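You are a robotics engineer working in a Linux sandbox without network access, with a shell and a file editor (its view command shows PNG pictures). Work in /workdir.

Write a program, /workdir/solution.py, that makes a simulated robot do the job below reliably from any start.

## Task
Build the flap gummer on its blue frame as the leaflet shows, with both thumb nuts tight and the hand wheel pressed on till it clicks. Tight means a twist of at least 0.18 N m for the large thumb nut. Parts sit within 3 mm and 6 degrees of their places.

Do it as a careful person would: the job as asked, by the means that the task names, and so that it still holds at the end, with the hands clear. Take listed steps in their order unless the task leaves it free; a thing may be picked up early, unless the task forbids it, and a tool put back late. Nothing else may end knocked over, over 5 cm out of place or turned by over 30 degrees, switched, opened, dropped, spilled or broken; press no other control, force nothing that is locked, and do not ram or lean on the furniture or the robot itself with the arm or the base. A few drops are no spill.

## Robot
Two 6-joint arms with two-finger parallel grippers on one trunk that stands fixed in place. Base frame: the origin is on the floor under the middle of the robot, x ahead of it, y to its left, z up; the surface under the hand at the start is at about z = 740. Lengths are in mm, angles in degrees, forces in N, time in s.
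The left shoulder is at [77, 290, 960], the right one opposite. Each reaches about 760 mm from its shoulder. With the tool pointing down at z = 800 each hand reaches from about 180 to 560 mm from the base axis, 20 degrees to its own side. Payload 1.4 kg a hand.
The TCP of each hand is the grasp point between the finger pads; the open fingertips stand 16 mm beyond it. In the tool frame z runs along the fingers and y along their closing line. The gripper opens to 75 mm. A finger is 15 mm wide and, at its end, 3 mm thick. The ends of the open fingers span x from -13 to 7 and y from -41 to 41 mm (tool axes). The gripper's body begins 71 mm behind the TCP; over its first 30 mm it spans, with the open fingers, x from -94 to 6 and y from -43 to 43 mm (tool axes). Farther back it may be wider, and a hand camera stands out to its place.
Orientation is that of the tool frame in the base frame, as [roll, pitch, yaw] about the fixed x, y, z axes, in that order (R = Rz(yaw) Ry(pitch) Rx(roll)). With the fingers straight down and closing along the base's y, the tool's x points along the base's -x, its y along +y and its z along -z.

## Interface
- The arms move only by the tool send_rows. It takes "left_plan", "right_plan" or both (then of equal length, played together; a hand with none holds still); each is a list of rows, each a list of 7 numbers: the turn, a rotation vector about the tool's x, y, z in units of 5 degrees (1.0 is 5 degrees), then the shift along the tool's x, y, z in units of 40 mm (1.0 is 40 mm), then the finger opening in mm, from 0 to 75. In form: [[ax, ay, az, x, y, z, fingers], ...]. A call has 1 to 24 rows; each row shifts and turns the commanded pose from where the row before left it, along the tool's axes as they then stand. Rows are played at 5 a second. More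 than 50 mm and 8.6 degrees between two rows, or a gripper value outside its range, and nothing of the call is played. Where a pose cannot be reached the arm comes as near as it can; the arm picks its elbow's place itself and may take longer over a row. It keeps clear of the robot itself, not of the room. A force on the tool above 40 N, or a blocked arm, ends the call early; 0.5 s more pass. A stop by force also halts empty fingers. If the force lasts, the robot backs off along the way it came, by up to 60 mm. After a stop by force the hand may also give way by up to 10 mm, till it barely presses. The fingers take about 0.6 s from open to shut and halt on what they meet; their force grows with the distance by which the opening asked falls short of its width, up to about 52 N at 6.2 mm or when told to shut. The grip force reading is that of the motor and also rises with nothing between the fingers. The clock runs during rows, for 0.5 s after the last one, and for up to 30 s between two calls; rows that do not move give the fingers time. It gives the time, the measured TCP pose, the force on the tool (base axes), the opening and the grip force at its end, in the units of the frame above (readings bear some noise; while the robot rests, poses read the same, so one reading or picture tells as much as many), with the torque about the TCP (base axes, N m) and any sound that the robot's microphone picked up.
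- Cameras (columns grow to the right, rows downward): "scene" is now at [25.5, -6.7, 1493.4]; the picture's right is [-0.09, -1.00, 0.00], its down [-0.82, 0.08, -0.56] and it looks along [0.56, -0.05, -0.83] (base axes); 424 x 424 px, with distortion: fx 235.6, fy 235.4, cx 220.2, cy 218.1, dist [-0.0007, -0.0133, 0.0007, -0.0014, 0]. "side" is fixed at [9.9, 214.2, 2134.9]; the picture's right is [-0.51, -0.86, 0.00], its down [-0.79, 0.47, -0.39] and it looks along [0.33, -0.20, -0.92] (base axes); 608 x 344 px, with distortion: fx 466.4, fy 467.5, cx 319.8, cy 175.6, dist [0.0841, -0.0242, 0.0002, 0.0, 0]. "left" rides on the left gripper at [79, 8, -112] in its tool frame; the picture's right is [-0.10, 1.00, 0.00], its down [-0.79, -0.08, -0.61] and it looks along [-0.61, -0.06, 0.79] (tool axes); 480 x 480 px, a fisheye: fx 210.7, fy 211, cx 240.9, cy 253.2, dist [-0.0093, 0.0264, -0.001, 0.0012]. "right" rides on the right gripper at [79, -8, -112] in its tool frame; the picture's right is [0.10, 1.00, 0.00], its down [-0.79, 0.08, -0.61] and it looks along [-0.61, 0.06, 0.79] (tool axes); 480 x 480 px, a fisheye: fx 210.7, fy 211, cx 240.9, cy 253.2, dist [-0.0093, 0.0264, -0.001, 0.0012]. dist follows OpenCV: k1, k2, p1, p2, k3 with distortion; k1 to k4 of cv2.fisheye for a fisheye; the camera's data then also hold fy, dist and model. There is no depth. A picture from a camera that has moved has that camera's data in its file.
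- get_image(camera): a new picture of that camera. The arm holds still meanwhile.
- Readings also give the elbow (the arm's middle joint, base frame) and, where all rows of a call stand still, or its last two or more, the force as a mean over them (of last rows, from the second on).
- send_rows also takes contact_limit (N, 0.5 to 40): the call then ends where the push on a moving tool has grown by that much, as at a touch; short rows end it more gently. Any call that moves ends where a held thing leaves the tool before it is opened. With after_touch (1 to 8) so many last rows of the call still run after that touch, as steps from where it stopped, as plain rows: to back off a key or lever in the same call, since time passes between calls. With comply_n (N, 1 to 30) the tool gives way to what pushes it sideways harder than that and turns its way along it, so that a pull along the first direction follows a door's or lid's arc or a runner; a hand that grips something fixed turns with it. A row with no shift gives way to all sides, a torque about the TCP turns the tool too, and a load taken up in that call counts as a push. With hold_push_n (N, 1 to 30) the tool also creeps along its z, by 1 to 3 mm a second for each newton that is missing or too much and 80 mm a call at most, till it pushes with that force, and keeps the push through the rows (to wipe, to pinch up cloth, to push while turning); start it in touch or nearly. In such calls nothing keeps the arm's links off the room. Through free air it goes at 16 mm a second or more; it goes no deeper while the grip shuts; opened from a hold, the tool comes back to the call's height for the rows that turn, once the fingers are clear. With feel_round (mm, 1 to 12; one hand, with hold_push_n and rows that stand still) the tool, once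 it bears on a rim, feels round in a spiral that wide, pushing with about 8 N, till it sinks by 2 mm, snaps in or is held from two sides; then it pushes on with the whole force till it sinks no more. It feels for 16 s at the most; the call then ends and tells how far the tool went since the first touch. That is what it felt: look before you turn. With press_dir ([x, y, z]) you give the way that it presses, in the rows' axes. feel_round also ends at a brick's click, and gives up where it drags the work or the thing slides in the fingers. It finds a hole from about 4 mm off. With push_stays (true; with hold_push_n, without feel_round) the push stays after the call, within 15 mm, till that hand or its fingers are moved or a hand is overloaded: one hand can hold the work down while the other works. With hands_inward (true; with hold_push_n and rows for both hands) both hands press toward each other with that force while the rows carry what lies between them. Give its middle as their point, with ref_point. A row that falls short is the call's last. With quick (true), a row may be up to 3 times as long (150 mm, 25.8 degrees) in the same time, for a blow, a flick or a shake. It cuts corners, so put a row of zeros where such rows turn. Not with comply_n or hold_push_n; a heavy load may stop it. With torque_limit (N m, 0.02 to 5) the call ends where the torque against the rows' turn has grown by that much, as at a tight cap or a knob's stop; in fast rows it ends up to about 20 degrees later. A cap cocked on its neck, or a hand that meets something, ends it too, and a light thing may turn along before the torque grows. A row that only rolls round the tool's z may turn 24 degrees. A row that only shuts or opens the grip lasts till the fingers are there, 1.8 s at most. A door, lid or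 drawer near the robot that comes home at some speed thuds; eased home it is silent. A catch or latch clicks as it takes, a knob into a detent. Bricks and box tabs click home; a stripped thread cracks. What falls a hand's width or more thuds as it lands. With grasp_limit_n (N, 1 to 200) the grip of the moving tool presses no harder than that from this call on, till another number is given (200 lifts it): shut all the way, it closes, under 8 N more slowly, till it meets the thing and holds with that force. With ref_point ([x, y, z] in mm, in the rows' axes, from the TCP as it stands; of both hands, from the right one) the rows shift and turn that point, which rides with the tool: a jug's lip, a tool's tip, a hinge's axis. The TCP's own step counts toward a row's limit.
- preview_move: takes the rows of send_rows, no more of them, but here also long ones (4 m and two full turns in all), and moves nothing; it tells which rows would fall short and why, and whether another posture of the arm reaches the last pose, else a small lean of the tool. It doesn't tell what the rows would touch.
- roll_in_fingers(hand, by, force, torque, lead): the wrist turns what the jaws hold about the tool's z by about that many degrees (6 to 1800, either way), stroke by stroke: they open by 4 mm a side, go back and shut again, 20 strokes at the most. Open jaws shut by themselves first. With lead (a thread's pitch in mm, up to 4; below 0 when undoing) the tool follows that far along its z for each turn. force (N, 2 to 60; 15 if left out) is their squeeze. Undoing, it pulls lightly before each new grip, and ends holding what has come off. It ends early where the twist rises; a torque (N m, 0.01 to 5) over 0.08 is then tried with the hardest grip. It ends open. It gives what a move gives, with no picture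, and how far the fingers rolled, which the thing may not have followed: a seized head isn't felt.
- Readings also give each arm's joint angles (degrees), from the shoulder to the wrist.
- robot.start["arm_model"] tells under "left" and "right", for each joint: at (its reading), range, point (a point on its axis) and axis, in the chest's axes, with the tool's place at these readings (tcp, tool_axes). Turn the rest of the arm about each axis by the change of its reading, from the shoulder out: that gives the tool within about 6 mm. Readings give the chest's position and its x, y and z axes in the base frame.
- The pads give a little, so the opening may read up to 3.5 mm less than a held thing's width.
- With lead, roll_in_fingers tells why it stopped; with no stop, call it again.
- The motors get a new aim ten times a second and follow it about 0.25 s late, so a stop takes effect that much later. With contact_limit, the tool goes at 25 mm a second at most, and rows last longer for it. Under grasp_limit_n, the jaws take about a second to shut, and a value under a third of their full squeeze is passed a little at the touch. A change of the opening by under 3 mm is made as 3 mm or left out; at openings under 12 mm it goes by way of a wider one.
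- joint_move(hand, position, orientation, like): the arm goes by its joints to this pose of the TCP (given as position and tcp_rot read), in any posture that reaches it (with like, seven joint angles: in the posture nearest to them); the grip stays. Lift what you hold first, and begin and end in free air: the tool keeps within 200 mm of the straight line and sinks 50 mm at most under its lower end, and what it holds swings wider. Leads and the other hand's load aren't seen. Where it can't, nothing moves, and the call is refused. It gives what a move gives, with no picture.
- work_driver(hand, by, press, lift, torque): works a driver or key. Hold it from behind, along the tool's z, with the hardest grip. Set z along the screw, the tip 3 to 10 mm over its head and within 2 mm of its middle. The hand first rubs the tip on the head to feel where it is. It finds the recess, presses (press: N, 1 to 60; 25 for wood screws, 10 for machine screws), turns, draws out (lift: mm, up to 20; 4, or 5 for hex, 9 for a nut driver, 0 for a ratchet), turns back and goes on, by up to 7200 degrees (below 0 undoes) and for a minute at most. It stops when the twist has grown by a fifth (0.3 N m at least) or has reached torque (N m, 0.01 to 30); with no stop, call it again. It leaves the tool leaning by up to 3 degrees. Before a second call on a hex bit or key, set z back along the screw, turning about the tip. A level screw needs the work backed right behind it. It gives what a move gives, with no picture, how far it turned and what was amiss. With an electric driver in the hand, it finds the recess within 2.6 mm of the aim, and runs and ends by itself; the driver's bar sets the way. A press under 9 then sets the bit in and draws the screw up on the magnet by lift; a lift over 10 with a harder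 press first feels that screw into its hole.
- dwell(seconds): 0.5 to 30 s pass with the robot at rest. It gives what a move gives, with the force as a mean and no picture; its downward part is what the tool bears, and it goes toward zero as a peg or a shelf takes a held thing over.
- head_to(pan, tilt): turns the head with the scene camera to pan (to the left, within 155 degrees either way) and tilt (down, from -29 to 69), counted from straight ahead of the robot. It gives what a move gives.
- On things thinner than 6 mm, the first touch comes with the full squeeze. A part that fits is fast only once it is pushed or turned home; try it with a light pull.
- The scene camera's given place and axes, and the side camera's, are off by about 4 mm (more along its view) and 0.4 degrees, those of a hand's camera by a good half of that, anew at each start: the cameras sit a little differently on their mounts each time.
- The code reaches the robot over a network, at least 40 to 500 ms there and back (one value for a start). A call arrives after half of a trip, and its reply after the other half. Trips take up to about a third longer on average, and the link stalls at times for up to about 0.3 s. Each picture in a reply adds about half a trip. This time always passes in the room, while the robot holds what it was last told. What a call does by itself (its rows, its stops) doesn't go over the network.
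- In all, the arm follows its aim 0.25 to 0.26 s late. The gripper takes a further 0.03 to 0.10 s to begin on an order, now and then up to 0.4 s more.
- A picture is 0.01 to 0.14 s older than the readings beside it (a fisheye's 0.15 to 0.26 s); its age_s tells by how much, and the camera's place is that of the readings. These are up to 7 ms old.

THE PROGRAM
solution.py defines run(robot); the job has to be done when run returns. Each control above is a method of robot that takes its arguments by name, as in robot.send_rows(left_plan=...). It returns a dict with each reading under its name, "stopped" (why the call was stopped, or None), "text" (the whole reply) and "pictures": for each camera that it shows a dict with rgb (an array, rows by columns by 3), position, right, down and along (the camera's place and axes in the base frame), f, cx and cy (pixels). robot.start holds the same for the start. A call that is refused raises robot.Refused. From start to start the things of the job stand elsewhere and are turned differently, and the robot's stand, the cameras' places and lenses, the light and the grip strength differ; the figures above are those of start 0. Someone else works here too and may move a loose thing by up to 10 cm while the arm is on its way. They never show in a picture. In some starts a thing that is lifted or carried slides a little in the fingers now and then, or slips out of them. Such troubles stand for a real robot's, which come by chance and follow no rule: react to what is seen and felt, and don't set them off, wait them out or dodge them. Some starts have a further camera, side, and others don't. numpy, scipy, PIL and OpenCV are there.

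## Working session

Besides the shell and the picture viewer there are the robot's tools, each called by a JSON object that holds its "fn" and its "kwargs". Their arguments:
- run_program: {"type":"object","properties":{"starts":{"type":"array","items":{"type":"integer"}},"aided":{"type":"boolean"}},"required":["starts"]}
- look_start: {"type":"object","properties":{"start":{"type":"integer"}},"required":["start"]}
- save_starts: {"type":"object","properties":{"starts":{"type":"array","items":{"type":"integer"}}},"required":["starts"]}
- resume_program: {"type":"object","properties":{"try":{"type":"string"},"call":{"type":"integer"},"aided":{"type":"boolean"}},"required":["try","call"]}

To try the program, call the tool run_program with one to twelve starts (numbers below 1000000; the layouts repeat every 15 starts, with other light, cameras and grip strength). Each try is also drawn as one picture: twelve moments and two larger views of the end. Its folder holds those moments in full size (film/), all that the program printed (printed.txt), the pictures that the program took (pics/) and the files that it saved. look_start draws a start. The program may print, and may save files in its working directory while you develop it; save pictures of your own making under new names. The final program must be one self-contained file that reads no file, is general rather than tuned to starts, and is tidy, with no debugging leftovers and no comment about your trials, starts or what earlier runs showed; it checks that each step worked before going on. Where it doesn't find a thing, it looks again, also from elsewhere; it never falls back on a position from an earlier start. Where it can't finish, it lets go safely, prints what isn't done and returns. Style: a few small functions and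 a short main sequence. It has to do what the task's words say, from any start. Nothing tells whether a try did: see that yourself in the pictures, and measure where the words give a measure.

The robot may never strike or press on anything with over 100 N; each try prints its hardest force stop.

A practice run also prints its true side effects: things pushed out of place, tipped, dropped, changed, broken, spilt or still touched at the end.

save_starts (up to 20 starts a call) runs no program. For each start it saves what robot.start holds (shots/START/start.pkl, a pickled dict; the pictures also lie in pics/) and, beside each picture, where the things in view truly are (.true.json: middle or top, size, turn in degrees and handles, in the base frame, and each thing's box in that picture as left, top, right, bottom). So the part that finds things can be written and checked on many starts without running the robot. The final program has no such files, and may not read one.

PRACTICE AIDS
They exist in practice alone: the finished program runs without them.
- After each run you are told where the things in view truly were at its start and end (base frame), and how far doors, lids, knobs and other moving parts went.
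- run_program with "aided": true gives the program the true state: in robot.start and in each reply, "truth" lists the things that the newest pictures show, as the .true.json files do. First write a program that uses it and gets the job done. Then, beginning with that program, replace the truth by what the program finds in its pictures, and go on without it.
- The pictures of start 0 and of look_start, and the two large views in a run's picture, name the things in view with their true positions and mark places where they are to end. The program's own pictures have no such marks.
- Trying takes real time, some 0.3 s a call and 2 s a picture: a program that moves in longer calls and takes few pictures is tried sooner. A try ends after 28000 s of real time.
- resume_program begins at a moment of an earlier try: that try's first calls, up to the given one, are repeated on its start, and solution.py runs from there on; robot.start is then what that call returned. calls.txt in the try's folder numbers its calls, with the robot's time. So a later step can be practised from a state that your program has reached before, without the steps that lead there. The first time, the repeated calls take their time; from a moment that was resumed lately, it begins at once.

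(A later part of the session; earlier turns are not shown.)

```bash
cd /workdir; cat src/c_vision.py src/d_arm.py
```

```text
# ---------------------------------------------------------------- seeing

def tint(rgb):
    red, green, blue = np.moveaxis(rgb, -1, 0)
    light = (red + green + blue) / 3 + .2
    return np.stack([(red - blue) / light, (green - (red + blue) / 2) / light, np.log(np.maximum(light, .1) / 1.2)], -1)


def cast(scene, rays):
    """Depth, colour and normal at which rays from the camera meet the scene: (shape, pose in the camera) pairs."""
    normals = np.vstack([shape.normals @ where[:3, :3].T for shape, where in scene]).astype(np.float32)
    offsets = np.concatenate([shape.offsets + shape.normals @ where[:3, :3].T @ where[:3, 3] for shape, where in scene])
    solids = [solid for shape, _ in scene for solid in shape.solids]
    first = np.cumsum([0] + [len(solid.offsets) for solid in solids[:-1]])
    slope = rays.astype(np.float32) @ normals.T + np.float32(1e-9)
    reach, far = (offsets - .03).astype(np.float32) / slope, np.float32(1e9)
    enter = np.where(slope < 0, reach, -far)
    near = np.maximum.reduceat(enter, first, 1)
    near[(near > np.minimum.reduceat(np.where(slope < 0, far, reach), first, 1)) | (near < 0)] = far
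    depth, colours = near.min(1), np.array([solid.colour for solid in solids])
    return depth, np.where(depth < far, colours[near.argmin(1)], 0), normals[(enter == depth[:, None]).argmax(1)]


class View:
    """A picture of a hand's fisheye camera, balanced on the grey gripper so that the bench is about 1, 1, 1."""

    def __init__(self, picture, hand):
        self.hand, self.joints = hand, hand.joints
        self.focal, self.centre = np.float32([(picture["f"], picture["fy"]), (picture["cx"], picture["cy"])])
        self.bend = np.float32([*picture["dist"][::-1], 1])
        self.gripper = Shape(*finger(-1, hand.gap, 1.2), *finger(1, hand.gap, 1.2), *PALM, step=50)
        grey = picture["rgb"][400:450, 215:265].mean((0, 1)) + 1
        self.white = 100 * grey / grey.mean() * [1.025, 1.01, .965]
        self.raw = picture["rgb"]

    @property
    @functools.lru_cache(5)
    def rgb(self):
        return np.float32(self.raw / self.white)

    @property
    def pose(self):
        return self.hand.tool_at(self.joints) @ self.hand.mount

    def project(self, points):
        """Pixels of points in the camera's axes."""
        off = norm(points[..., :2])[..., None] + 1e-9
        angle = np.arctan2(off, points[..., 2:])
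        return points[..., :2] / off * angle * np.polyval(self.bend, angle ** 2) * self.focal + self.centre

    def rays(self, pixels):
        flat = (pixels - self.centre) / self.focal
        angle = off = norm(flat)[..., None] + 1e-9
        for _ in range(8):
            angle = off / np.polyval(self.bend, angle ** 2)
        return np.concatenate([flat / off * np.sin(angle), np.cos(angle)], -1)

    def inside(self, pixels):
        return ((pixels > 3) & (pixels < len(self.raw) - 4)).all(-1) & (norm(pixels - self.centre) < 235)

    def hidden(self, pixels):
        """Whether the gripper covers these pixels."""
        mask = np.zeros(self.raw.shape[:2], np.uint8)
        for solid in self.gripper.solids:
            for face in solid.faces:
                cv2.fillConvexPoly(mask, self.project(carry(inv(self.hand.mount), face)).round().astype(np.int32), 1)
        return cv2.remap(cv2.dilate(mask, np.ones((11, 11))), pixels.astype(np.float32), None, cv2.INTER_NEAREST) > 0

    def sample(self, pixels, smooth=cv2.INTER_LINEAR):
        return cv2.remap(self.rgb, pixels.astype(np.float32), None, smooth)

    def scene(self, shape, where, others):
        """The shape, the gripper and such other things as lie in line with the shape, in the camera's axes."""
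        if others is None:
            return [(shape, inv(self.pose) @ where)]
        back = inv(self.pose)
        scene = [(s, back @ p) for s, p in [(shape, where), *[(o.shape, o.pose) for o in others]]]
        middles = np.array([carry(p, s.middle)[0] for s, p in scene])
        sizes = np.arcsin(np.minimum([s.radius for s, _ in scene] / norm(middles), 1))
        near = np.arccos(np.clip(unit(middles) @ unit(middles[0]), -1, 1)) < sizes + sizes[0]
        return [*itertools.compress(scene, near), (self.gripper, inv(self.hand.mount))]


class Edges:
    """The edges of a shape that should show in a view, and the steps of colour that are due across them."""

    def __init__(self, view, shape, where, others, most=800):
        scene = view.scene(shape, where, others)
        self.view, self.pose = view, scene[0][1]
        points, tangents, bevels = shape.outline(inv(self.pose)[:3, 3])
        seen = carry(self.pose, points)
        keep = np.flatnonzero(view.inside(view.project(seen)))
        keep = keep[np.linspace(0, len(keep) - 1, min(len(keep), most)).astype(int)]
        keep = keep[cast(scene, unit(seen[keep]))[0] > norm(seen[keep]) - 1 - 4 * bevels[keep]]
        if len(keep) < 8:
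            raise Trouble("the thing is out of sight")
        pixels = view.project(seen[keep])
        across = unit(view.project(seen[keep] + .1 * tangents[keep] @ self.pose[:3, :3].T) - pixels) @ [[0, 1], [-1, 0]]
        gap = (.9 + 95 * bevels[keep] / norm(seen[keep]))[:, None] * across
        (_, a, facing_a), (_, b, facing_b) = (cast(scene, view.rays(pixels + s * gap)) for s in BOTH)
        real = ((a != b) | ((facing_a * facing_b).sum(1) < .8)) & (a + b > 0) & (a != FINGER) & (b != FINGER)
        if real.sum() < 8:
            raise Trouble("the thing is hidden")
        self.points, self.pixels, self.across = points[keep[real]], pixels[real], across[real]
        step = np.nan_to_num(TINTS[b[real]] - TINTS[a[real]])
        hue = norm(step[:, :2])[:, None]
        self.due = np.where(hue > .3, step * [1, 1, 0] / (.4 * hue ** 2 + 1e-6), np.sign(step) * [0, 0, 6.5])
        self.worth = np.where(self.due.any(1), 1, .5)
        sorts = 64 * np.maximum(a, b)[real] + 4 * np.minimum(a, b)[real] + np.abs(tangents[keep[real]]).argmax(1)
        self.rarity = (np.bincount(sorts)[sorts] + 6.0) ** -.6

    def share(self, weights):
        """How much of the edges these weights stand for; each sort of edge has a say, however short it is."""
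        return self.rarity @ weights / (self.rarity @ self.worth + .5)

    def contrast(self, before, after):
        agree = np.clip(np.einsum("ijk,ik->ij", tint(after) - tint(before), self.due), 0, 1)
        step = norm(after - before) / (np.einsum("ijk->ij", after + before) / 3 + .6)
        return np.where(self.worth[:, None] < 1, .5, agree) * step ** 2 / (step ** 2 + .12 ** 2)

    def search(self, reach):
        """Lists the steps in the picture along each edge's normal, with their weights."""
        offsets = np.arange(-reach - 1.5, reach + 1.6, .5)
        lines = self.pixels[:, None] + offsets[:, None] * self.across[:, None]
        along = (self.across @ [[0, 1], [-1, 0]])[:, None]
        colours = sum(self.view.sample(lines + s * along, cv2.INTER_CUBIC) for s in (-.8, 0, .8)) / 3
        steps = norm(colours[:, 2:] - colours[:, :-2])
        a, b, c = steps[:, 1:-3], steps[:, 2:-2], steps[:, 3:-1]
        peak = (b > a) & (b >= c)
        self.offsets = offsets[3:-3] + peak * .25 * (a - c) / np.minimum(a - 2 * b + c, -1e-6)
        self.weights = peak * self.contrast(colours[:, :-6], colours[:, 6:])

    def match(self, moved, blur):
        weights = self.weights * np.exp(-(self.offsets - moved[:, None]) ** 2 / (2 * blur ** 2))
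        best = np.arange(len(moved)), weights.argmax(1)
        return self.offsets[best] - moved, weights[best]

    def slopes(self):
        """How far each edge moves in the picture when the shape turns or shifts in its own axes."""
        seen = carry(self.pose, self.points)
        slope = np.stack([((self.view.project(seen + .01 * axis) - self.pixels) * self.across).sum(1) * 100
                          for axis in self.pose[:3, :3].T], 1)
        return np.hstack([np.radians(np.cross(self.points, slope)), slope])

    def best_slide(self, reach):
        """The pixel of the edges' middle before and after the slide that lays them best on the picture, and a score."""
        stride = 1 + reach // 12
        slides = np.mgrid[-reach:reach + 1:stride, -reach:reach + 1:stride].reshape(2, -1).T
        sides = (self.view.sample((self.pixels + s * (.5 + .7 * stride) * self.across)[:, None] + slides) for s in BOTH)
        scores = self.share(self.contrast(*sides))
        return self.pixels.mean(0) + [(0, 0), slides[scores.argmax()]], scores.max()


def slide(view, shape, guess, reach, others=()):
    """Moves the shape level by up to about reach, to where its edges agree best with the picture."""
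    edges = Edges(view, shape, guess, others, 250)
    middle = carry(guess, edges.points.mean(0))[0] - view.pose[:3, 3]
    pixels, score = edges.best_slide(int(reach * view.focal[0] / norm(middle)) + 1)
    old, new = (ray * middle[2] / min(ray[2], -.1) for ray in view.rays(pixels) @ view.pose[:3, :3].T)
    return shift(*(new - old)[:2]) @ guess, score


class Fit:
    """A shape's pose as seen in a view, the share of its edges that were found, and how certain the pose is."""

    def __init__(self, view, where, share, certainty):
        self.view, self.in_camera, self.share, self.certainty = view, inv(view.pose) @ where, share, certainty

    @property
    def pose(self):
        return self.view.pose @ self.in_camera


def refine(view, shape, guess, spread, others=(), blurs=(3, 1.5, .8), start=None):
    """Lays the shape's edges on the picture. spread: how far off the guess may be, as turns and shifts in the
    shape's axes."""
    where, trust = guess if start is None else start, np.diag(1 / np.square(spread, dtype=float))
    for blur in blurs:
        edges = Edges(view, shape, where, others)
        edges.search(int(2 * blur + 1.5))
        slopes, strayed, change = edges.slopes(), difference(guess, where), np.zeros(6)
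        for narrowing in (1, 1, .8, .8, .6, .6, .6):
            errors, weights = edges.match(slopes @ change, blur * narrowing)
            pull = slopes.T * weights * min(4, 400 / len(weights))
            change += np.linalg.solve(pull @ slopes + trust, pull @ errors - trust @ (change + strayed))
        where = where @ nudge(change)
    return Fit(view, where, edges.share(edges.match(slopes @ change, 1)[1]), pull @ slopes)



# ---------------------------------------------------------------- arms

LOWEST = np.array([-145, -88, -72, -178, -80, -118.0])
HIGHEST = np.array([145, 118, 85, -2, 80, 118.0])
UPPER_ARM, FOREARM, WRIST, TOOL = np.array([(0, 0, 264), (245, 0, 60), (0, 0, -74), (-44, 0, -166.3)])
# For each joint: its stiffness in N mm a degree, the middle and half the width of the band of aims in which friction
# holds it, by how much it scatters in a small step, and by how many rows it trails the shoulder.
STIFFNESS = np.array([1400, 1400, 1400, 175, 175, 175])
SAG, SLACK = np.array([0, -.3, -.15, 0, 0, 0]), np.array([.33, 1.5, .85, 1.1, 1.1, .8])
SCATTER, LAG = np.array([.07, .25, .25, .14, .1, .12]), np.array([0, 0, 0, .6, .6, .6])


def links(side, joints):
    """The poses of elbow, wrist and tool for the joint angles of the left (side 1) or right (-1) arm."""
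    swing, shoulder, elbow, pitch, roll, spin = np.moveaxis(joints, -1, 0)
    elbow = (shift(60, 300 * side, 960) @ pose(about("z", swing)) @ pose(about("y", shoulder), (20, 0, 0))
             @ pose(about("y", elbow), UPPER_ARM))
    wrist = elbow @ pose(about("y", pitch), FOREARM)
    return elbow, wrist, wrist @ pose(about("x", roll) @ about("z", spin), WRIST) @ pose(DOWN, TOOL)


def inverse(side, tool):
    """The joint angles for one or many poses of the tool; out of reach, the elbow's goes beyond its range."""
    rotation = tool[..., :3, :3] @ DOWN
    x, y, z = np.moveaxis(tool[..., :3, 3] - rotation @ TOOL - [60, 300 * side, 960], -1, 0)
    swing = np.arctan2(y, x)
    cos, sin = np.cos(swing)[..., None], np.sin(swing)[..., None]
    ahead, aside = cos * rotation[..., 0, :] + sin * rotation[..., 1, :], cos * rotation[..., 1, :] - sin * rotation[..., 0, :]
    pitch = np.arctan2(ahead[..., 2], rotation[..., 2, 2])
    x, z, upper, fore = np.hypot(x, y) - 20 + 74 * np.sin(pitch), z + 74 * np.cos(pitch), norm(UPPER_ARM), norm(FOREARM)
    bend = np.arccos(np.clip((x * x + z * z - upper ** 2 - fore ** 2) / (2 * upper * fore), -1, 1))
    shoulder = np.arctan2(x, z) - np.arctan2(fore * np.sin(bend), upper + fore * np.cos(bend))
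    elbow = bend - np.arctan2(FOREARM[0], FOREARM[2])
    return np.degrees(np.stack([swing, shoulder, elbow, pitch - shoulder - elbow, -np.arcsin(aside[..., 2].clip(-1, 1)),
                                np.arctan2(aside[..., 0], aside[..., 1])], -1))


class Hand:
    """One arm with its gripper and camera. It is steered by its joint angles, which are soft and stick."""

    def __init__(self, robot, name):
        self.robot, self.name, self.side = robot, name, 1 if name == "left" else -1
        self.shoulder = np.array([60, 300 * self.side, 960])
        self.offsets, self.sag, self.slack = np.zeros(6), SAG, SLACK
        self.lead, self.opening, self.squeeze, self.held, self.heard = np.zeros(6), 75.0, FIRM, None, ""
        self.read(robot.start)
        self.aim = self.joints
        camera = robot.start["pictures"][name]
        axes = turn(rotvec(np.transpose([camera["right"], camera["down"], camera["along"]])))
        self.mount = inv(self.pose) @ pose(axes, camera["position"])

    def read(self, reply):
        name, side = self.name, self.side
        rough = np.delete(reply[name + "_joint angles"], 2) * [-side, 1, 1, 1, side, side] - [0, 0, 90, 90, 90 * side, 0]
        rotation = Rotation.from_euler("xyz", reply[name + "_tcp_rot"], degrees=True).as_matrix()
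        self.joints = np.clip(inverse(side, pose(rotation, reply[name + "_position"])), rough - .1, rough + .1)
        self.gap, self.reply = reply[name + "_width"], reply
        self.heard += "".join(row for row in reply["text"].splitlines() if "heard" in row)

    def tool_at(self, joints):
        return links(self.side, joints + self.offsets)[2]

    @property
    def pose(self):
        return self.tool_at(self.joints)

    @property
    def eye(self):
        return (self.pose @ self.mount)[:3, 3]

    @property
    def gripping(self):
        return self.gap > 1.2 and self.reply[self.name + "_grip_force"] > 4

    def joints_for(self, tool):
        return inverse(self.side, tool) - self.offsets

    def margin(self, tool, which=slice(6)):
        """How far the joints stay from the ends of their ranges at these poses; the elbow's counts less."""
        joints = self.joints_for(tool)
        return (np.minimum(joints - LOWEST, HIGHEST - joints) * [1, 1, .5, 1, 1, 1])[..., which].min(-1)

    def nearest(self, tool):
        """The joint angles for a pose, which is leant outward as far as the reach demands."""
        axis = unit(np.cross(tool[:3, 3] - self.shoulder, UP))
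        leant = pose(turn(np.outer(np.arange(0, 60, .5), axis)) @ tool[:3, :3], tool[:3, 3])
        return np.clip(self.joints_for(leant[np.minimum(self.margin(leant, slice(1, 4)), 1).argmax()]), LOWEST, HIGHEST)

    def hull(self, joints, gap):
        """Points on fingers, gripper and forearm."""
        elbow, wrist, tool = links(self.side, joints + self.offsets)
        under = [(x, y, z) for x, z in ((40, -35), (100, 15), (160, 25), (220, 20)) for y in (-25, 25)]
        motors = [(x, y, z) for x in (-95, -30, 35) for y in (-30, 30) for z in (-105, -30)]
        gripper = np.vstack([finger_points(round(gap)), HOUSING])
        return np.concatenate([carry(tool, gripper), carry(elbow, under), carry(wrist, motors)], -2)

    def slopes(self, joints, place):
        """How the tool turns, and how a place on it shifts, for a degree of each joint."""
        tools = self.tool_at(joints + np.eye(7, 6, -1) / 100)
        marks = tools @ inv(tools[0]) @ shift(*place)
        return difference(marks[0], marks[1:]) * 100

    def look(self):
        return View(self.robot.get_image(camera=self.name)["pictures"][self.name], self)

    def jump(self, joints):
        """Goes by the joints; afterwards the aim is known for certain."""
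        goal = links(self.side, joints)[2]
        angles = Rotation.from_matrix(goal[:3, :3]).as_euler("xyz", degrees=True)
        with contextlib.suppress(self.robot.Refused):
            self.read(self.robot.joint_move(hand=self.name, position=goal[:3, 3].tolist(), orientation=angles.tolist()))
        self.aim = joints

    def rows(self, aims):
        """The rows that lead the aim through these joint angles."""
        rows = []
        for aim in np.clip(aims, LOWEST, HIGHEST):
            for count in itertools.count(1):
                poses = links(self.side, np.linspace(self.aim, aim, count + 1))[2]
                steps = difference(poses[:-1], poses[1:])
                if norm(steps[:, :3]).max() < 8.4 and norm(steps[:, 3:]).max() < 48:
                    break
            rows += [[*step.tolist(), float(self.opening)] for step in steps / [5, 5, 5, 40, 40, 40]]
            self.aim = aim
        return rows

    def play(self, aims, again=True):
        rows = self.rows(aims)
        for first in range(0, len(rows), 24):
            self.read(self.robot.send_rows(grasp_limit_n=self.squeeze, **{self.name + "_plan": rows[first:first + 24]}))
            if self.reply["stopped"] or "out of reach" in self.reply["text"]:
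                reason = self.reply["stopped"] or "out of reach"
                self.jump(self.joints)
                if again and "left the tool" in reason and (self.gripping or not self.held):
                    return self.play(aims[norm(np.array(aims) - self.aim).argmin():], False)
                raise Trouble(f"the {self.name} arm was stopped: {reason}")

    def give(self, joints, place, force, torque=(0, 0, 0)):
        """By how much the joints give way when the tool exerts a force at a place, and a torque in N mm."""
        slopes = self.slopes(joints, place)
        return (np.degrees(slopes[:, 3:]) @ force + slopes[:, :3] @ torque) / STIFFNESS

    def bias(self, joints):
        """By how much the aim has to lead the joints to bear the arm and what it holds, and to push as intended."""
        if not self.held:
            return self.sag + self.lead
        place = (self.tool_at(joints) @ self.held.local)[:3, 3]
        return self.sag + self.lead + self.give(joints, place, UP * KINDS[self.held.kind].weight)

    def follow(self, path, free=True):
        """Drags the joints through these angles, then lets them rest in the middle of their friction. In free air,
        what they fall short by corrects the idea of that friction."""
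        aims, start, stuck, way = [], self.joints, self.joints, np.zeros(6)
        for goal, speed in zip(path, np.gradient([start, *path, path[-1]], axis=0)[1:]):
            moving = np.abs(goal - stuck) > .08
            way, stuck = np.where(moving, np.sign(goal - stuck), way), np.where(moving, goal, stuck)
            rest = stuck + self.bias(stuck)
            aims.append(rest + way * self.slack + LAG * speed)
        self.play([*aims, *[rest + way * self.slack] * 2, rest])
        if free:
            short = np.clip(way * (stuck - self.joints), -.8, .8)
            short = np.where(np.abs(self.joints - start) < .1, np.maximum(short, .3 * SLACK * np.abs(way)), short)
            self.slack = np.clip(self.slack + .4 * short, .7 * SLACK, 1.8 * SLACK)
            self.sag = np.clip(self.sag + .3 * short * way, SAG - SLACK, SAG + SLACK)

    def glide(self, path, pace=1.0, free=True):
        """Follows a path of joint angles with a soft start and stop; pace 1 is about 170 mm a second."""
        path = np.vstack([self.joints, *path])
        tools = self.tool_at(path)
        steps = difference(tools[:-1], tools[1:])
        gone = np.cumsum([0, *np.maximum(norm(steps[:, :3]) / 6.5, norm(steps[:, 3:]) / 34) + 1e-6]) / pace
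        count = int(gone[-1] + min(4, 1 + 2 * gone[-1]))
        speeds = np.minimum(np.minimum(np.arange(count), np.arange(count)[::-1]) + .7, 3.5)
        times = np.cumsum(speeds) / speeds.sum() * gone[-1]
        self.follow(np.transpose([np.interp(times, gone, angles) for angles in path.T]), free)

    def way(self, start, goal):
        return [self.nearest(tool) for tool in line(start, goal)]

    def move(self, goal, pace=1.0, free=True):
        self.glide(self.way(self.pose, goal), pace, free)

    def grip(self, opening, squeeze=FIRM):
        rows, self.opening, self.squeeze = 3 + int(abs(opening - self.gap) / 25), opening, squeeze
        self.play([self.joints + self.bias(self.joints)] * rows)
        for _ in range(3):
            if opening == 0 and self.reply[self.name + "_grip_force"] < .6 * min(squeeze, 40):
                self.play([self.aim] * 4)

    def settle(self, goal, place, spread, dip=False, tries=6):
        """Brings the tool to a pose with as few joints as will do. spread: the turns and the shifts at a place
        that are tolerable. With dip the shoulder stays, so that the goal is reached later by that joint alone."""
        for _ in range(tries):
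            here = carry(self.pose @ inv(goal), place)[0]
            error = np.r_[rotvec(goal @ inv(self.pose)), place - here] / spread
            slopes, choices = self.slopes(self.joints, here) / spread, []
            for moved in itertools.product((0, 1), (1,) if dip else (0, 1), *[(0, 1)] * 4):
                step = np.linalg.lstsq(slopes.T * moved, error, rcond=None)[0]
                noise = SCATTER * norm(slopes) * moved * [1, not dip, 1, 1, 1, 1]
                choices.append((norm(error - step @ slopes) ** 2 + noise @ noise + .2 * sum(moved), step))
            step = min(choices, key=lambda choice: choice[0])[1] * [1, not dip, 1, 1, 1, 1]
            if np.abs(step).max() < .08 or choices[0][0] < 1.2:
                return
            self.follow([self.joints + step + np.sign(step.round(3)) * .05])

    def dip(self, place, depth):
        """Lowers a place on the tool by the shoulder alone, which keeps the other joints' errors out of it."""
        angle = -depth / self.slopes(self.joints, place)[1, 5]
        self.glide([self.joints + np.eye(6)[1] * angle], .1, False)
```

```bash
cd /workdir; cat src/g_handling.py
```

```text
# ---------------------------------------------------------------- handling parts

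class Work:
    """The robot's hands and what is known about the bench."""

    def __init__(self, robot):
        self.hands, self.frame = [Hand(robot, "left"), Hand(robot, "right")], Thing("frame", on_bench(0, 0, 0))
        self.things, self.bench, self.reserved, self.mishaps, self.lost, self.tours = [self.frame], None, [], [], [], 0

    @property
    def mounted(self):
        return [thing for thing in self.things if thing.on is self.frame]

    @property
    def loose(self):
        return [thing for thing in self.besides(self.frame) if thing.kind in KINDS and not thing.on]

    def besides(self, *things):
        return [thing for thing in self.things if thing not in things]

    def forget(self, *parts):
        """Strikes out parts whose places are in doubt; they will be sought there first."""
        self.things = self.besides(*parts)
        self.lost += [(part.kind, part.place) for part in parts]

    def in_frame(self, part):
        return (inv(self.frame.pose) @ part.pose)[:3, 3]


def lifted(tool, height):
    return shift(z=height - tool[2, 3]) @ tool


def park(work, hand):
    joints = np.array([60 * hand.side, -25, 15, -10, 0, 0.0])
    if np.abs(hand.joints - joints).max() > 8:
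        cross(work, hand, hand.tool_at(joints))


def travel(work, hand, goal):
    """Takes a hand up, over everything and down to a pose, once the other hand is out of the way."""
    park(work, work.hands[hand.side > 0])
    cross(work, hand, goal)


def cross(work, hand, goal):
    start, load = hand.pose, carry(hand.held.local, hand.held.shape.points[::9]) if hand.held else np.zeros((1, 3))
    for height in max(start[2, 3], goal[2, 3]) + np.arange(0, 260, 20):
        over = np.linspace(*(hand.nearest(lifted(tool, height)) for tool in (start, goal)), 24)
        points = np.hstack([hand.hull(over, max(hand.gap, hand.opening)), carry(hand.tool_at(over), load)])
        low, inner = points[points[..., 2] < BENCH + 150], hand.tool_at(over)[:, :2, 3]
        midway = (norm(low[:, :2] - inner[0]) > 130) & (norm(low[:, :2] - inner[-1]) > 130)
        if (clearance(points, work.besides(hand.held)).min() > 18 and points[..., 2].min() > BENCH + 50
                and not (work.bench and work.bench.at(work.bench.strange, low[midway]).any())):
            break
    hand.glide([*hand.way(start, lifted(start, height)), *over, *hand.way(lifted(goal, height), goal)])
    hand.jump(hand.aim)


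def track(work, view, thing, spread, reach=0, guess=None):
    """Fits a thing in a view near where it is thought to be."""
    kind, others = KINDS[thing.kind], work.besides(thing)
    guess, start = thing.pose if guess is None else guess, thing.pose
    spread = np.where(["roller" not in thing.kind, 1, kind.period, 1, 1, 1], spread, .01)
    try:
        if reach:
            guess = start = slide(view, thing.shape, guess, reach, others)[0]
        return refine(view, thing.shape, guess, spread, others, start=start)
    except Trouble:
        return Fit(view, guess, 0, None)


def see_frame(work, view, reach=0):
    frame = work.frame
    guess, fits = levelled("frame", frame.pose), []
    for wider, yaw in ((reach, 0), (10, 0), (25, 0), *[(25 + yaw, s * yaw) for yaw in (5, 11, 17) for s in BOTH]):
        fits.append(track(work, view, frame, [1, 1, 3, 5, 5, 4], wider, guess @ pose(about("z", yaw))))
        if fits[-1].share > .38:
            break
    fit = max(fits, key=lambda fit: fit.share)
    if fit.share < .27:
        raise Trouble("the frame is not where it was")
    frame.put(fit.pose)


def see_held(work, view):
    """Measures how the held part lies in the fingers, which leave it free only along their pads. Of the wheel and
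    of the small parts a picture tells neither the tilt nor the distance."""
    hand, part = view.hand, view.hand.held
    closing, start, fits = np.abs(part.local[1, :3]), part.local, []
    free = np.where([part.kind == "wheel", False, part.kind in SMALL], .04, 1)
    for tilt, along, down in ((0, 0, 0), (0, -5, 0), (0, 5, 0), (0, 0, 5), (0, 0, -5), (-12, 0, 0), (12, 0, 0)):
        slid = free * (along * np.cross(closing, UP) - down * UP)
        part.local = inv(PAD) @ pose(about("y", free.min() * tilt)) @ PAD @ start @ shift(*slid)
        fits.append(track(work, view, part, np.r_[.7 + 3 * free.min() * closing, free * (3 - 2.6 * closing)]))
        if fits[0].share > .44:
            break
    fit = max(fits, key=lambda fit: fit.share * (1.5 if fit is fits[0] else 1))
    part.put(fit.pose, hand)
    if fit.share < .25:
        part.local = start
        raise Trouble(f"the {part.kind} is not in the fingers as it was")


def see_lying(work, hand, part, reach):
    """Measures where a part lies, and which way round."""
    view, flips = hand.look(), (0, 180) if KINDS[part.kind].period == 360 and reach > 9 else (0,)
    spread = in_axes(part.pose, [1, 1, 6, reach / 2 + 1, reach / 2 + 1, 2.5])
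    fit = max((track(work, view, part, spread, reach, pose(about("z", flip) @ part.pose[:3, :3], part.place)) for flip in flips),
              key=lambda fit: fit.share)
    if fit.share < (.33 if norm((fit.pose - part.pose)[:2, 3]) < 25 else .45):
        raise Trouble(f"the {part.kind} is not where it was")
    part.put(fit.pose)


def along_sight(part, eye, rise):
    """Shifts a part along the line of sight, where a picture tells least, till it lies that much higher."""
    ray = part.place - eye
    part.put(shift(*ray * rise / ray[2]) @ part.pose, part.on)


def widest(work, part, tool, least, most):
    """The widest opening between these two that keeps the fingers well off all but the part."""
    gaps, others = range(int(min(most, 75)), int(least), -4), work.besides(part)
    return next((gap for gap in gaps if clearance(carry(tool, finger_points(gap)), others) > 6), min(least, 75))


def shut_on(hand, part, width):
    hand.grip(0, KINDS[part.kind].squeeze)
    if abs(hand.gap - width + 1.5) > 4 or not hand.gripping:
        raise Trouble(f"the fingers did not get the {part.kind}")
    hand.held = part


def close_in(hand, part, goal):
    """Brings the open fingers around a part. Where they reach down to the bench, its level corrects the part's place."""
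    def height(tool):
        return carry(tool, finger_points(round(hand.opening)))[:, 2].min() - part.corners[:, 2].min()

    eye, touch = hand.eye, height(goal()) < 1.5
    for _ in range(2):
        hand.move(shift(z=6 * touch) @ goal(), .3)
        hand.settle(goal(), goal()[:3, 3], np.array([2, 2, 2, 1.5, 1.5, 1.2]), touch, 3)
        if touch:
            hand.dip(hand.pose[:3, 3], height(hand.pose) + 8)
            along_sight(part, eye, height(hand.pose) - 1.7)
        if not touch or norm((hand.pose - goal())[:3, 3]) < 3.5:
            return


def pick(work, part, leg):
    """Takes a part up, unless it turns out to lie so differently that a new plan is due."""
    hand, grasp, expected = leg.hand, leg.grasp, part.pose
    approach = inv(part.pose) @ leg.source @ grasp.tool

    def goal():
        return pose((levelled(part.kind, part.pose) @ approach)[:3, :3], (part.pose @ approach)[:3, 3])

    hand.opening = 75
    travel(work, hand, shift(z=75) @ goal())
    see_lying(work, hand, part, 20)
    off = difference(expected, part.pose)
    if norm(off[:3]) > 12 or norm(off[3:]) > 15 or hand.margin(goal()) < .5:
        part.put(levelled(part.kind, part.pose))
        return False
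    hand.opening = widest(work, part, goal(), leg.opening, min(grasp.width + 36, grasp.width * 3.6))
    try:
        hand.move(shift(z=part.corners[:, 2].max() + 22 - goal()[2, 3]) @ goal(), .6)
        see_lying(work, hand, part, 0)
    except Trouble:
        hand.move(shift(z=75) @ goal())
        see_lying(work, hand, part, 0)
    close_in(hand, part, goal)
    off = difference(hand.pose, goal()) * [0, 1, 0, 1, 0, 1]
    shut_on(hand, part, grasp.width)
    part.put(hand.pose @ nudge(off) @ inv(grasp.tool), hand)
    hand.move(shift(z=35) @ hand.pose, .6)
    return True


def draw_nearer(work, part):
    """Presses the shut fingertips on a part that lies too far off, or on the trough's floor, and slides it inward,
    partly along its length, and mostly so if it is narrow enough to topple."""
    hand = min(work.hands, key=lambda hand: norm(hand.shoulder - part.place))
    inward, sizes = unit((hand.shoulder - part.place) * [1, 1, 0]), np.ptp(part.shape.corners, axis=0)
    axis = part.pose[:3, sizes.argmax()] * [1, 1, 0]
    axis *= np.sign(axis @ inward) * (sizes.max() > 50 and KINDS[part.kind].period > 0)
    way, swing = unit(inward + axis * (3.5 if sizes[2] > sizes[:2].min() else 1)), np.degrees(np.arctan2(-inward[1], -inward[0]))

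    def tools(turns):
        spot = np.r_[(part.corners.mean(0) + axis * sizes.max() / 4)[:2], part.corners[:, 2].max() + 2]
        return pose(turns, spot - (part.kind == "trough") * (21 * UP + 8 * inward)) @ shift(z=-16)

    turns = np.array([about("z", swing) @ about("y", -tilt) @ about("z", spin) @ DOWN
                      for tilt in range(0, 62, 3) for spin in range(-110, 111, 10)])
    costs = strain(hand, tools(turns), 30) + 20 * turns[:, 2, 2]
    costs = [cost + crowding(hand, tool, 0, work.besides(part), 1) if np.isfinite(cost) else cost
             for cost, tool in zip(costs, tools(turns))]
    if not np.isfinite(min(costs)):
        raise Trouble(f"the {part.kind} is out of reach")
    hand.opening, turned = 75, turns[np.argmin(costs)]
    travel(work, hand, shift(z=80) @ tools(turned))
    see_lying(work, hand, part, 20)
    hand.grip(0)
    lower(hand, shift(z=6) @ tools(turned))
    tip = (hand.pose @ shift(z=16))[:3, 3]
    hand.dip(tip, 14)
    part.put(part.pose, hand)
    hand.lead = hand.give(hand.joints, tip, 2 * way - 4 * UP)
    for stage in line(hand.pose, shift(*way * (40 if part.kind == "table" else 60)) @ hand.pose, 20):
        hand.move(stage, .15, False)
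    part.put(levelled(part.kind, part.pose))
    release(hand)
    hand.grip(75)
    see_lying(work, hand, part, 30)


def holding(hand, where):
    """The tool's pose that brings the held part to where."""
    return where @ inv(hand.held.local)


def release(hand, away=50 * UP, opening=None):
    """Stops pushing, opens the fingers and takes them away."""
    hand.lead, hand.held = np.zeros(6), None
    hand.grip(hand.opening, hand.squeeze)
    hand.grip(opening or min(75, hand.gap + 20))
    hand.move(shift(*away) @ hand.pose, .5, False)


def let_go(work, hand, on=None, away=40 * UP):
    part = hand.held
    part.put(part.pose, on)
    release(hand, away, widest(work, part, hand.pose, hand.gap + 8, hand.gap + 22))


def lower(hand, goal, free=True):
    """Goes to a pose in short stages, each of which makes up for the error of the one before."""
    for stage in line(hand.pose, goal, 24):
        hand.move(stage, .3, free)


def set_down(work, hand, where, anyhow=False):
    """Sets the held part on the bench, unless it meets something well above it."""
    part = hand.held
    travel(work, hand, holding(hand, shift(z=30) @ where))
    with contextlib.suppress(Trouble):
        see_held(work, hand.look())
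    lower(hand, holding(hand, shift(z=8) @ where))
    hand.move(holding(hand, shift(z=-7) @ where), .2, False)
    if part.place[2] > where[2, 3] + 14 and not anyhow:
        work.bench.bare = work.bench.bare > work.bench.covered([part.corners], 30)
        raise Trouble(f"something is in the way of the {part.kind}")
    let_go(work, hand)
    part.put(levelled(part.kind, part.pose))


def line_up(work, hand, where, dip):
    """Brings the held part to a pose in the frame's axes, by what the camera sees of both."""
    turns = min(1.5, 45 / hand.held.shape.radius)
    for _ in range(2):
        view, before = hand.look(), hand.joints
        see_held(work, view)
        see_frame(work, view)
        goal = work.frame.pose @ where
        hand.settle(holding(hand, goal), goal[:3, 3], np.array([1.2, 1.2, turns, .6, .6, .6]), dip)
        if np.abs(hand.joints - before).max() < .7:
            break


def enter(work, hand, seat, gate, depth=5):
    """Lines the held part up over the mouth of a fit and lowers it in; tries to either side if it catches."""
    part, mouth = hand.held, shift(z=gate - seat[2, 3]) @ seat
    for ahead, aside in ((0, 0), (0, 0), (1.5, 0), (-1.5, 0), (0, 1.2), (0, -1.2), (3, 0), (-3, 0)):
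        lower(hand, holding(hand, work.frame.pose @ shift(z=7) @ mouth))
        sight = unit((part.place - hand.eye) @ work.frame.pose[:3, :3] * [1, 1, 0])
        line_up(work, hand, shift(*ahead * sight + aside * np.cross(UP, sight)) @ mouth, True)
        hand.dip(part.place, work.in_frame(part)[2] - gate + 12)
        high = work.in_frame(part)[2] - gate
        if high < max(-depth, seat[2, 3] + 2.5 - gate):
            return
        if part.kind in SMALL and abs(high) < 3.5:
            along_sight(part, hand.eye, -high)
    raise Trouble(f"the {part.kind} does not go in")


def arrive(work, hand, where):
    """Brings the held part to a pose in the frame's axes, from afar."""
    travel(work, hand, holding(hand, work.frame.pose @ where))
    view = hand.look()
    see_held(work, view)
    see_frame(work, view, 12)


def sink(work, hand, seat):
    """Lowers the held part along its guides. One that jams is held loosely, so that it can right itself."""
    part, level, kind = hand.held, seat[2, 3], KINDS[hand.held.kind]
    for squeeze in (kind.squeeze, 7 + 3 * kind.weight):
        hand.squeeze = squeeze
        lower(hand, holding(hand, work.frame.pose @ shift(z=-5) @ seat), False)
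        if work.in_frame(part)[2] < level + 2.5:
            return True
    if work.in_frame(part)[2] > level + max(5, .6 * (kind.gates[-1] - level)):
        hand.squeeze = kind.squeeze
        raise Trouble(f"the {part.kind} sticks on its way down")
    return False


def see_mounted(work, view, part, seat, heights):
    """Looks for a part at these heights over its seat. Gives by how much it is turned and shifted, if it shows."""
    see_frame(work, view)
    fits = []
    for height in heights:
        part.put(work.frame.pose @ shift(z=height) @ seat, work.frame)
        fits.append(track(work, view, part, [2, 2, 2, 1.2, 1.2, 2]))
    fit = max(fits, key=lambda fit: fit.share + .1 * (fit is fits[0]))
    part.put(work.frame.pose @ seat, work.frame)
    return np.r_[difference(part.pose, fit.pose)[:3], (fit.pose - part.pose)[:3, 3]] if fit.share > .22 else None


def mount(work, hand, seat):
    """Lowers the held part to its seat and lets go of it; if it does not sit well, takes it again and starts over."""
    part, frame, width = hand.held, work.frame, hand.gap + 1
    gates, level = KINDS[part.kind].gates, seat[2, 3]
    arrive(work, hand, shift(z=gates[0] + 30 - level) @ seat)
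    for last in (False, False, False, True):
        local, sunk = part.local, False
        try:
            for gate in gates:
                enter(work, hand, seat, gate)
            local, sunk = part.local, sink(work, hand, seat)
        except Trouble:
            if hand.gripping:
                raise
        let_go(work, hand, frame, (gates[0] + 15 - level) * UP)
        off = see_mounted(work, hand.look(), part, seat, (0, 6, 12, 20, 30))
        if off is None and not sunk:
            break
        if off is None or norm(off[:3]) < 4 and norm(off[3:]) < 5.5 or sunk and last:
            return
        lower(hand, frame.pose @ shift(z=max(0, off[5])) @ seat @ inv(local))
        shut_on(hand, part, width)
        part.on, part.local = hand, local
    raise Trouble(f"the {part.kind} does not sit at its place")
```

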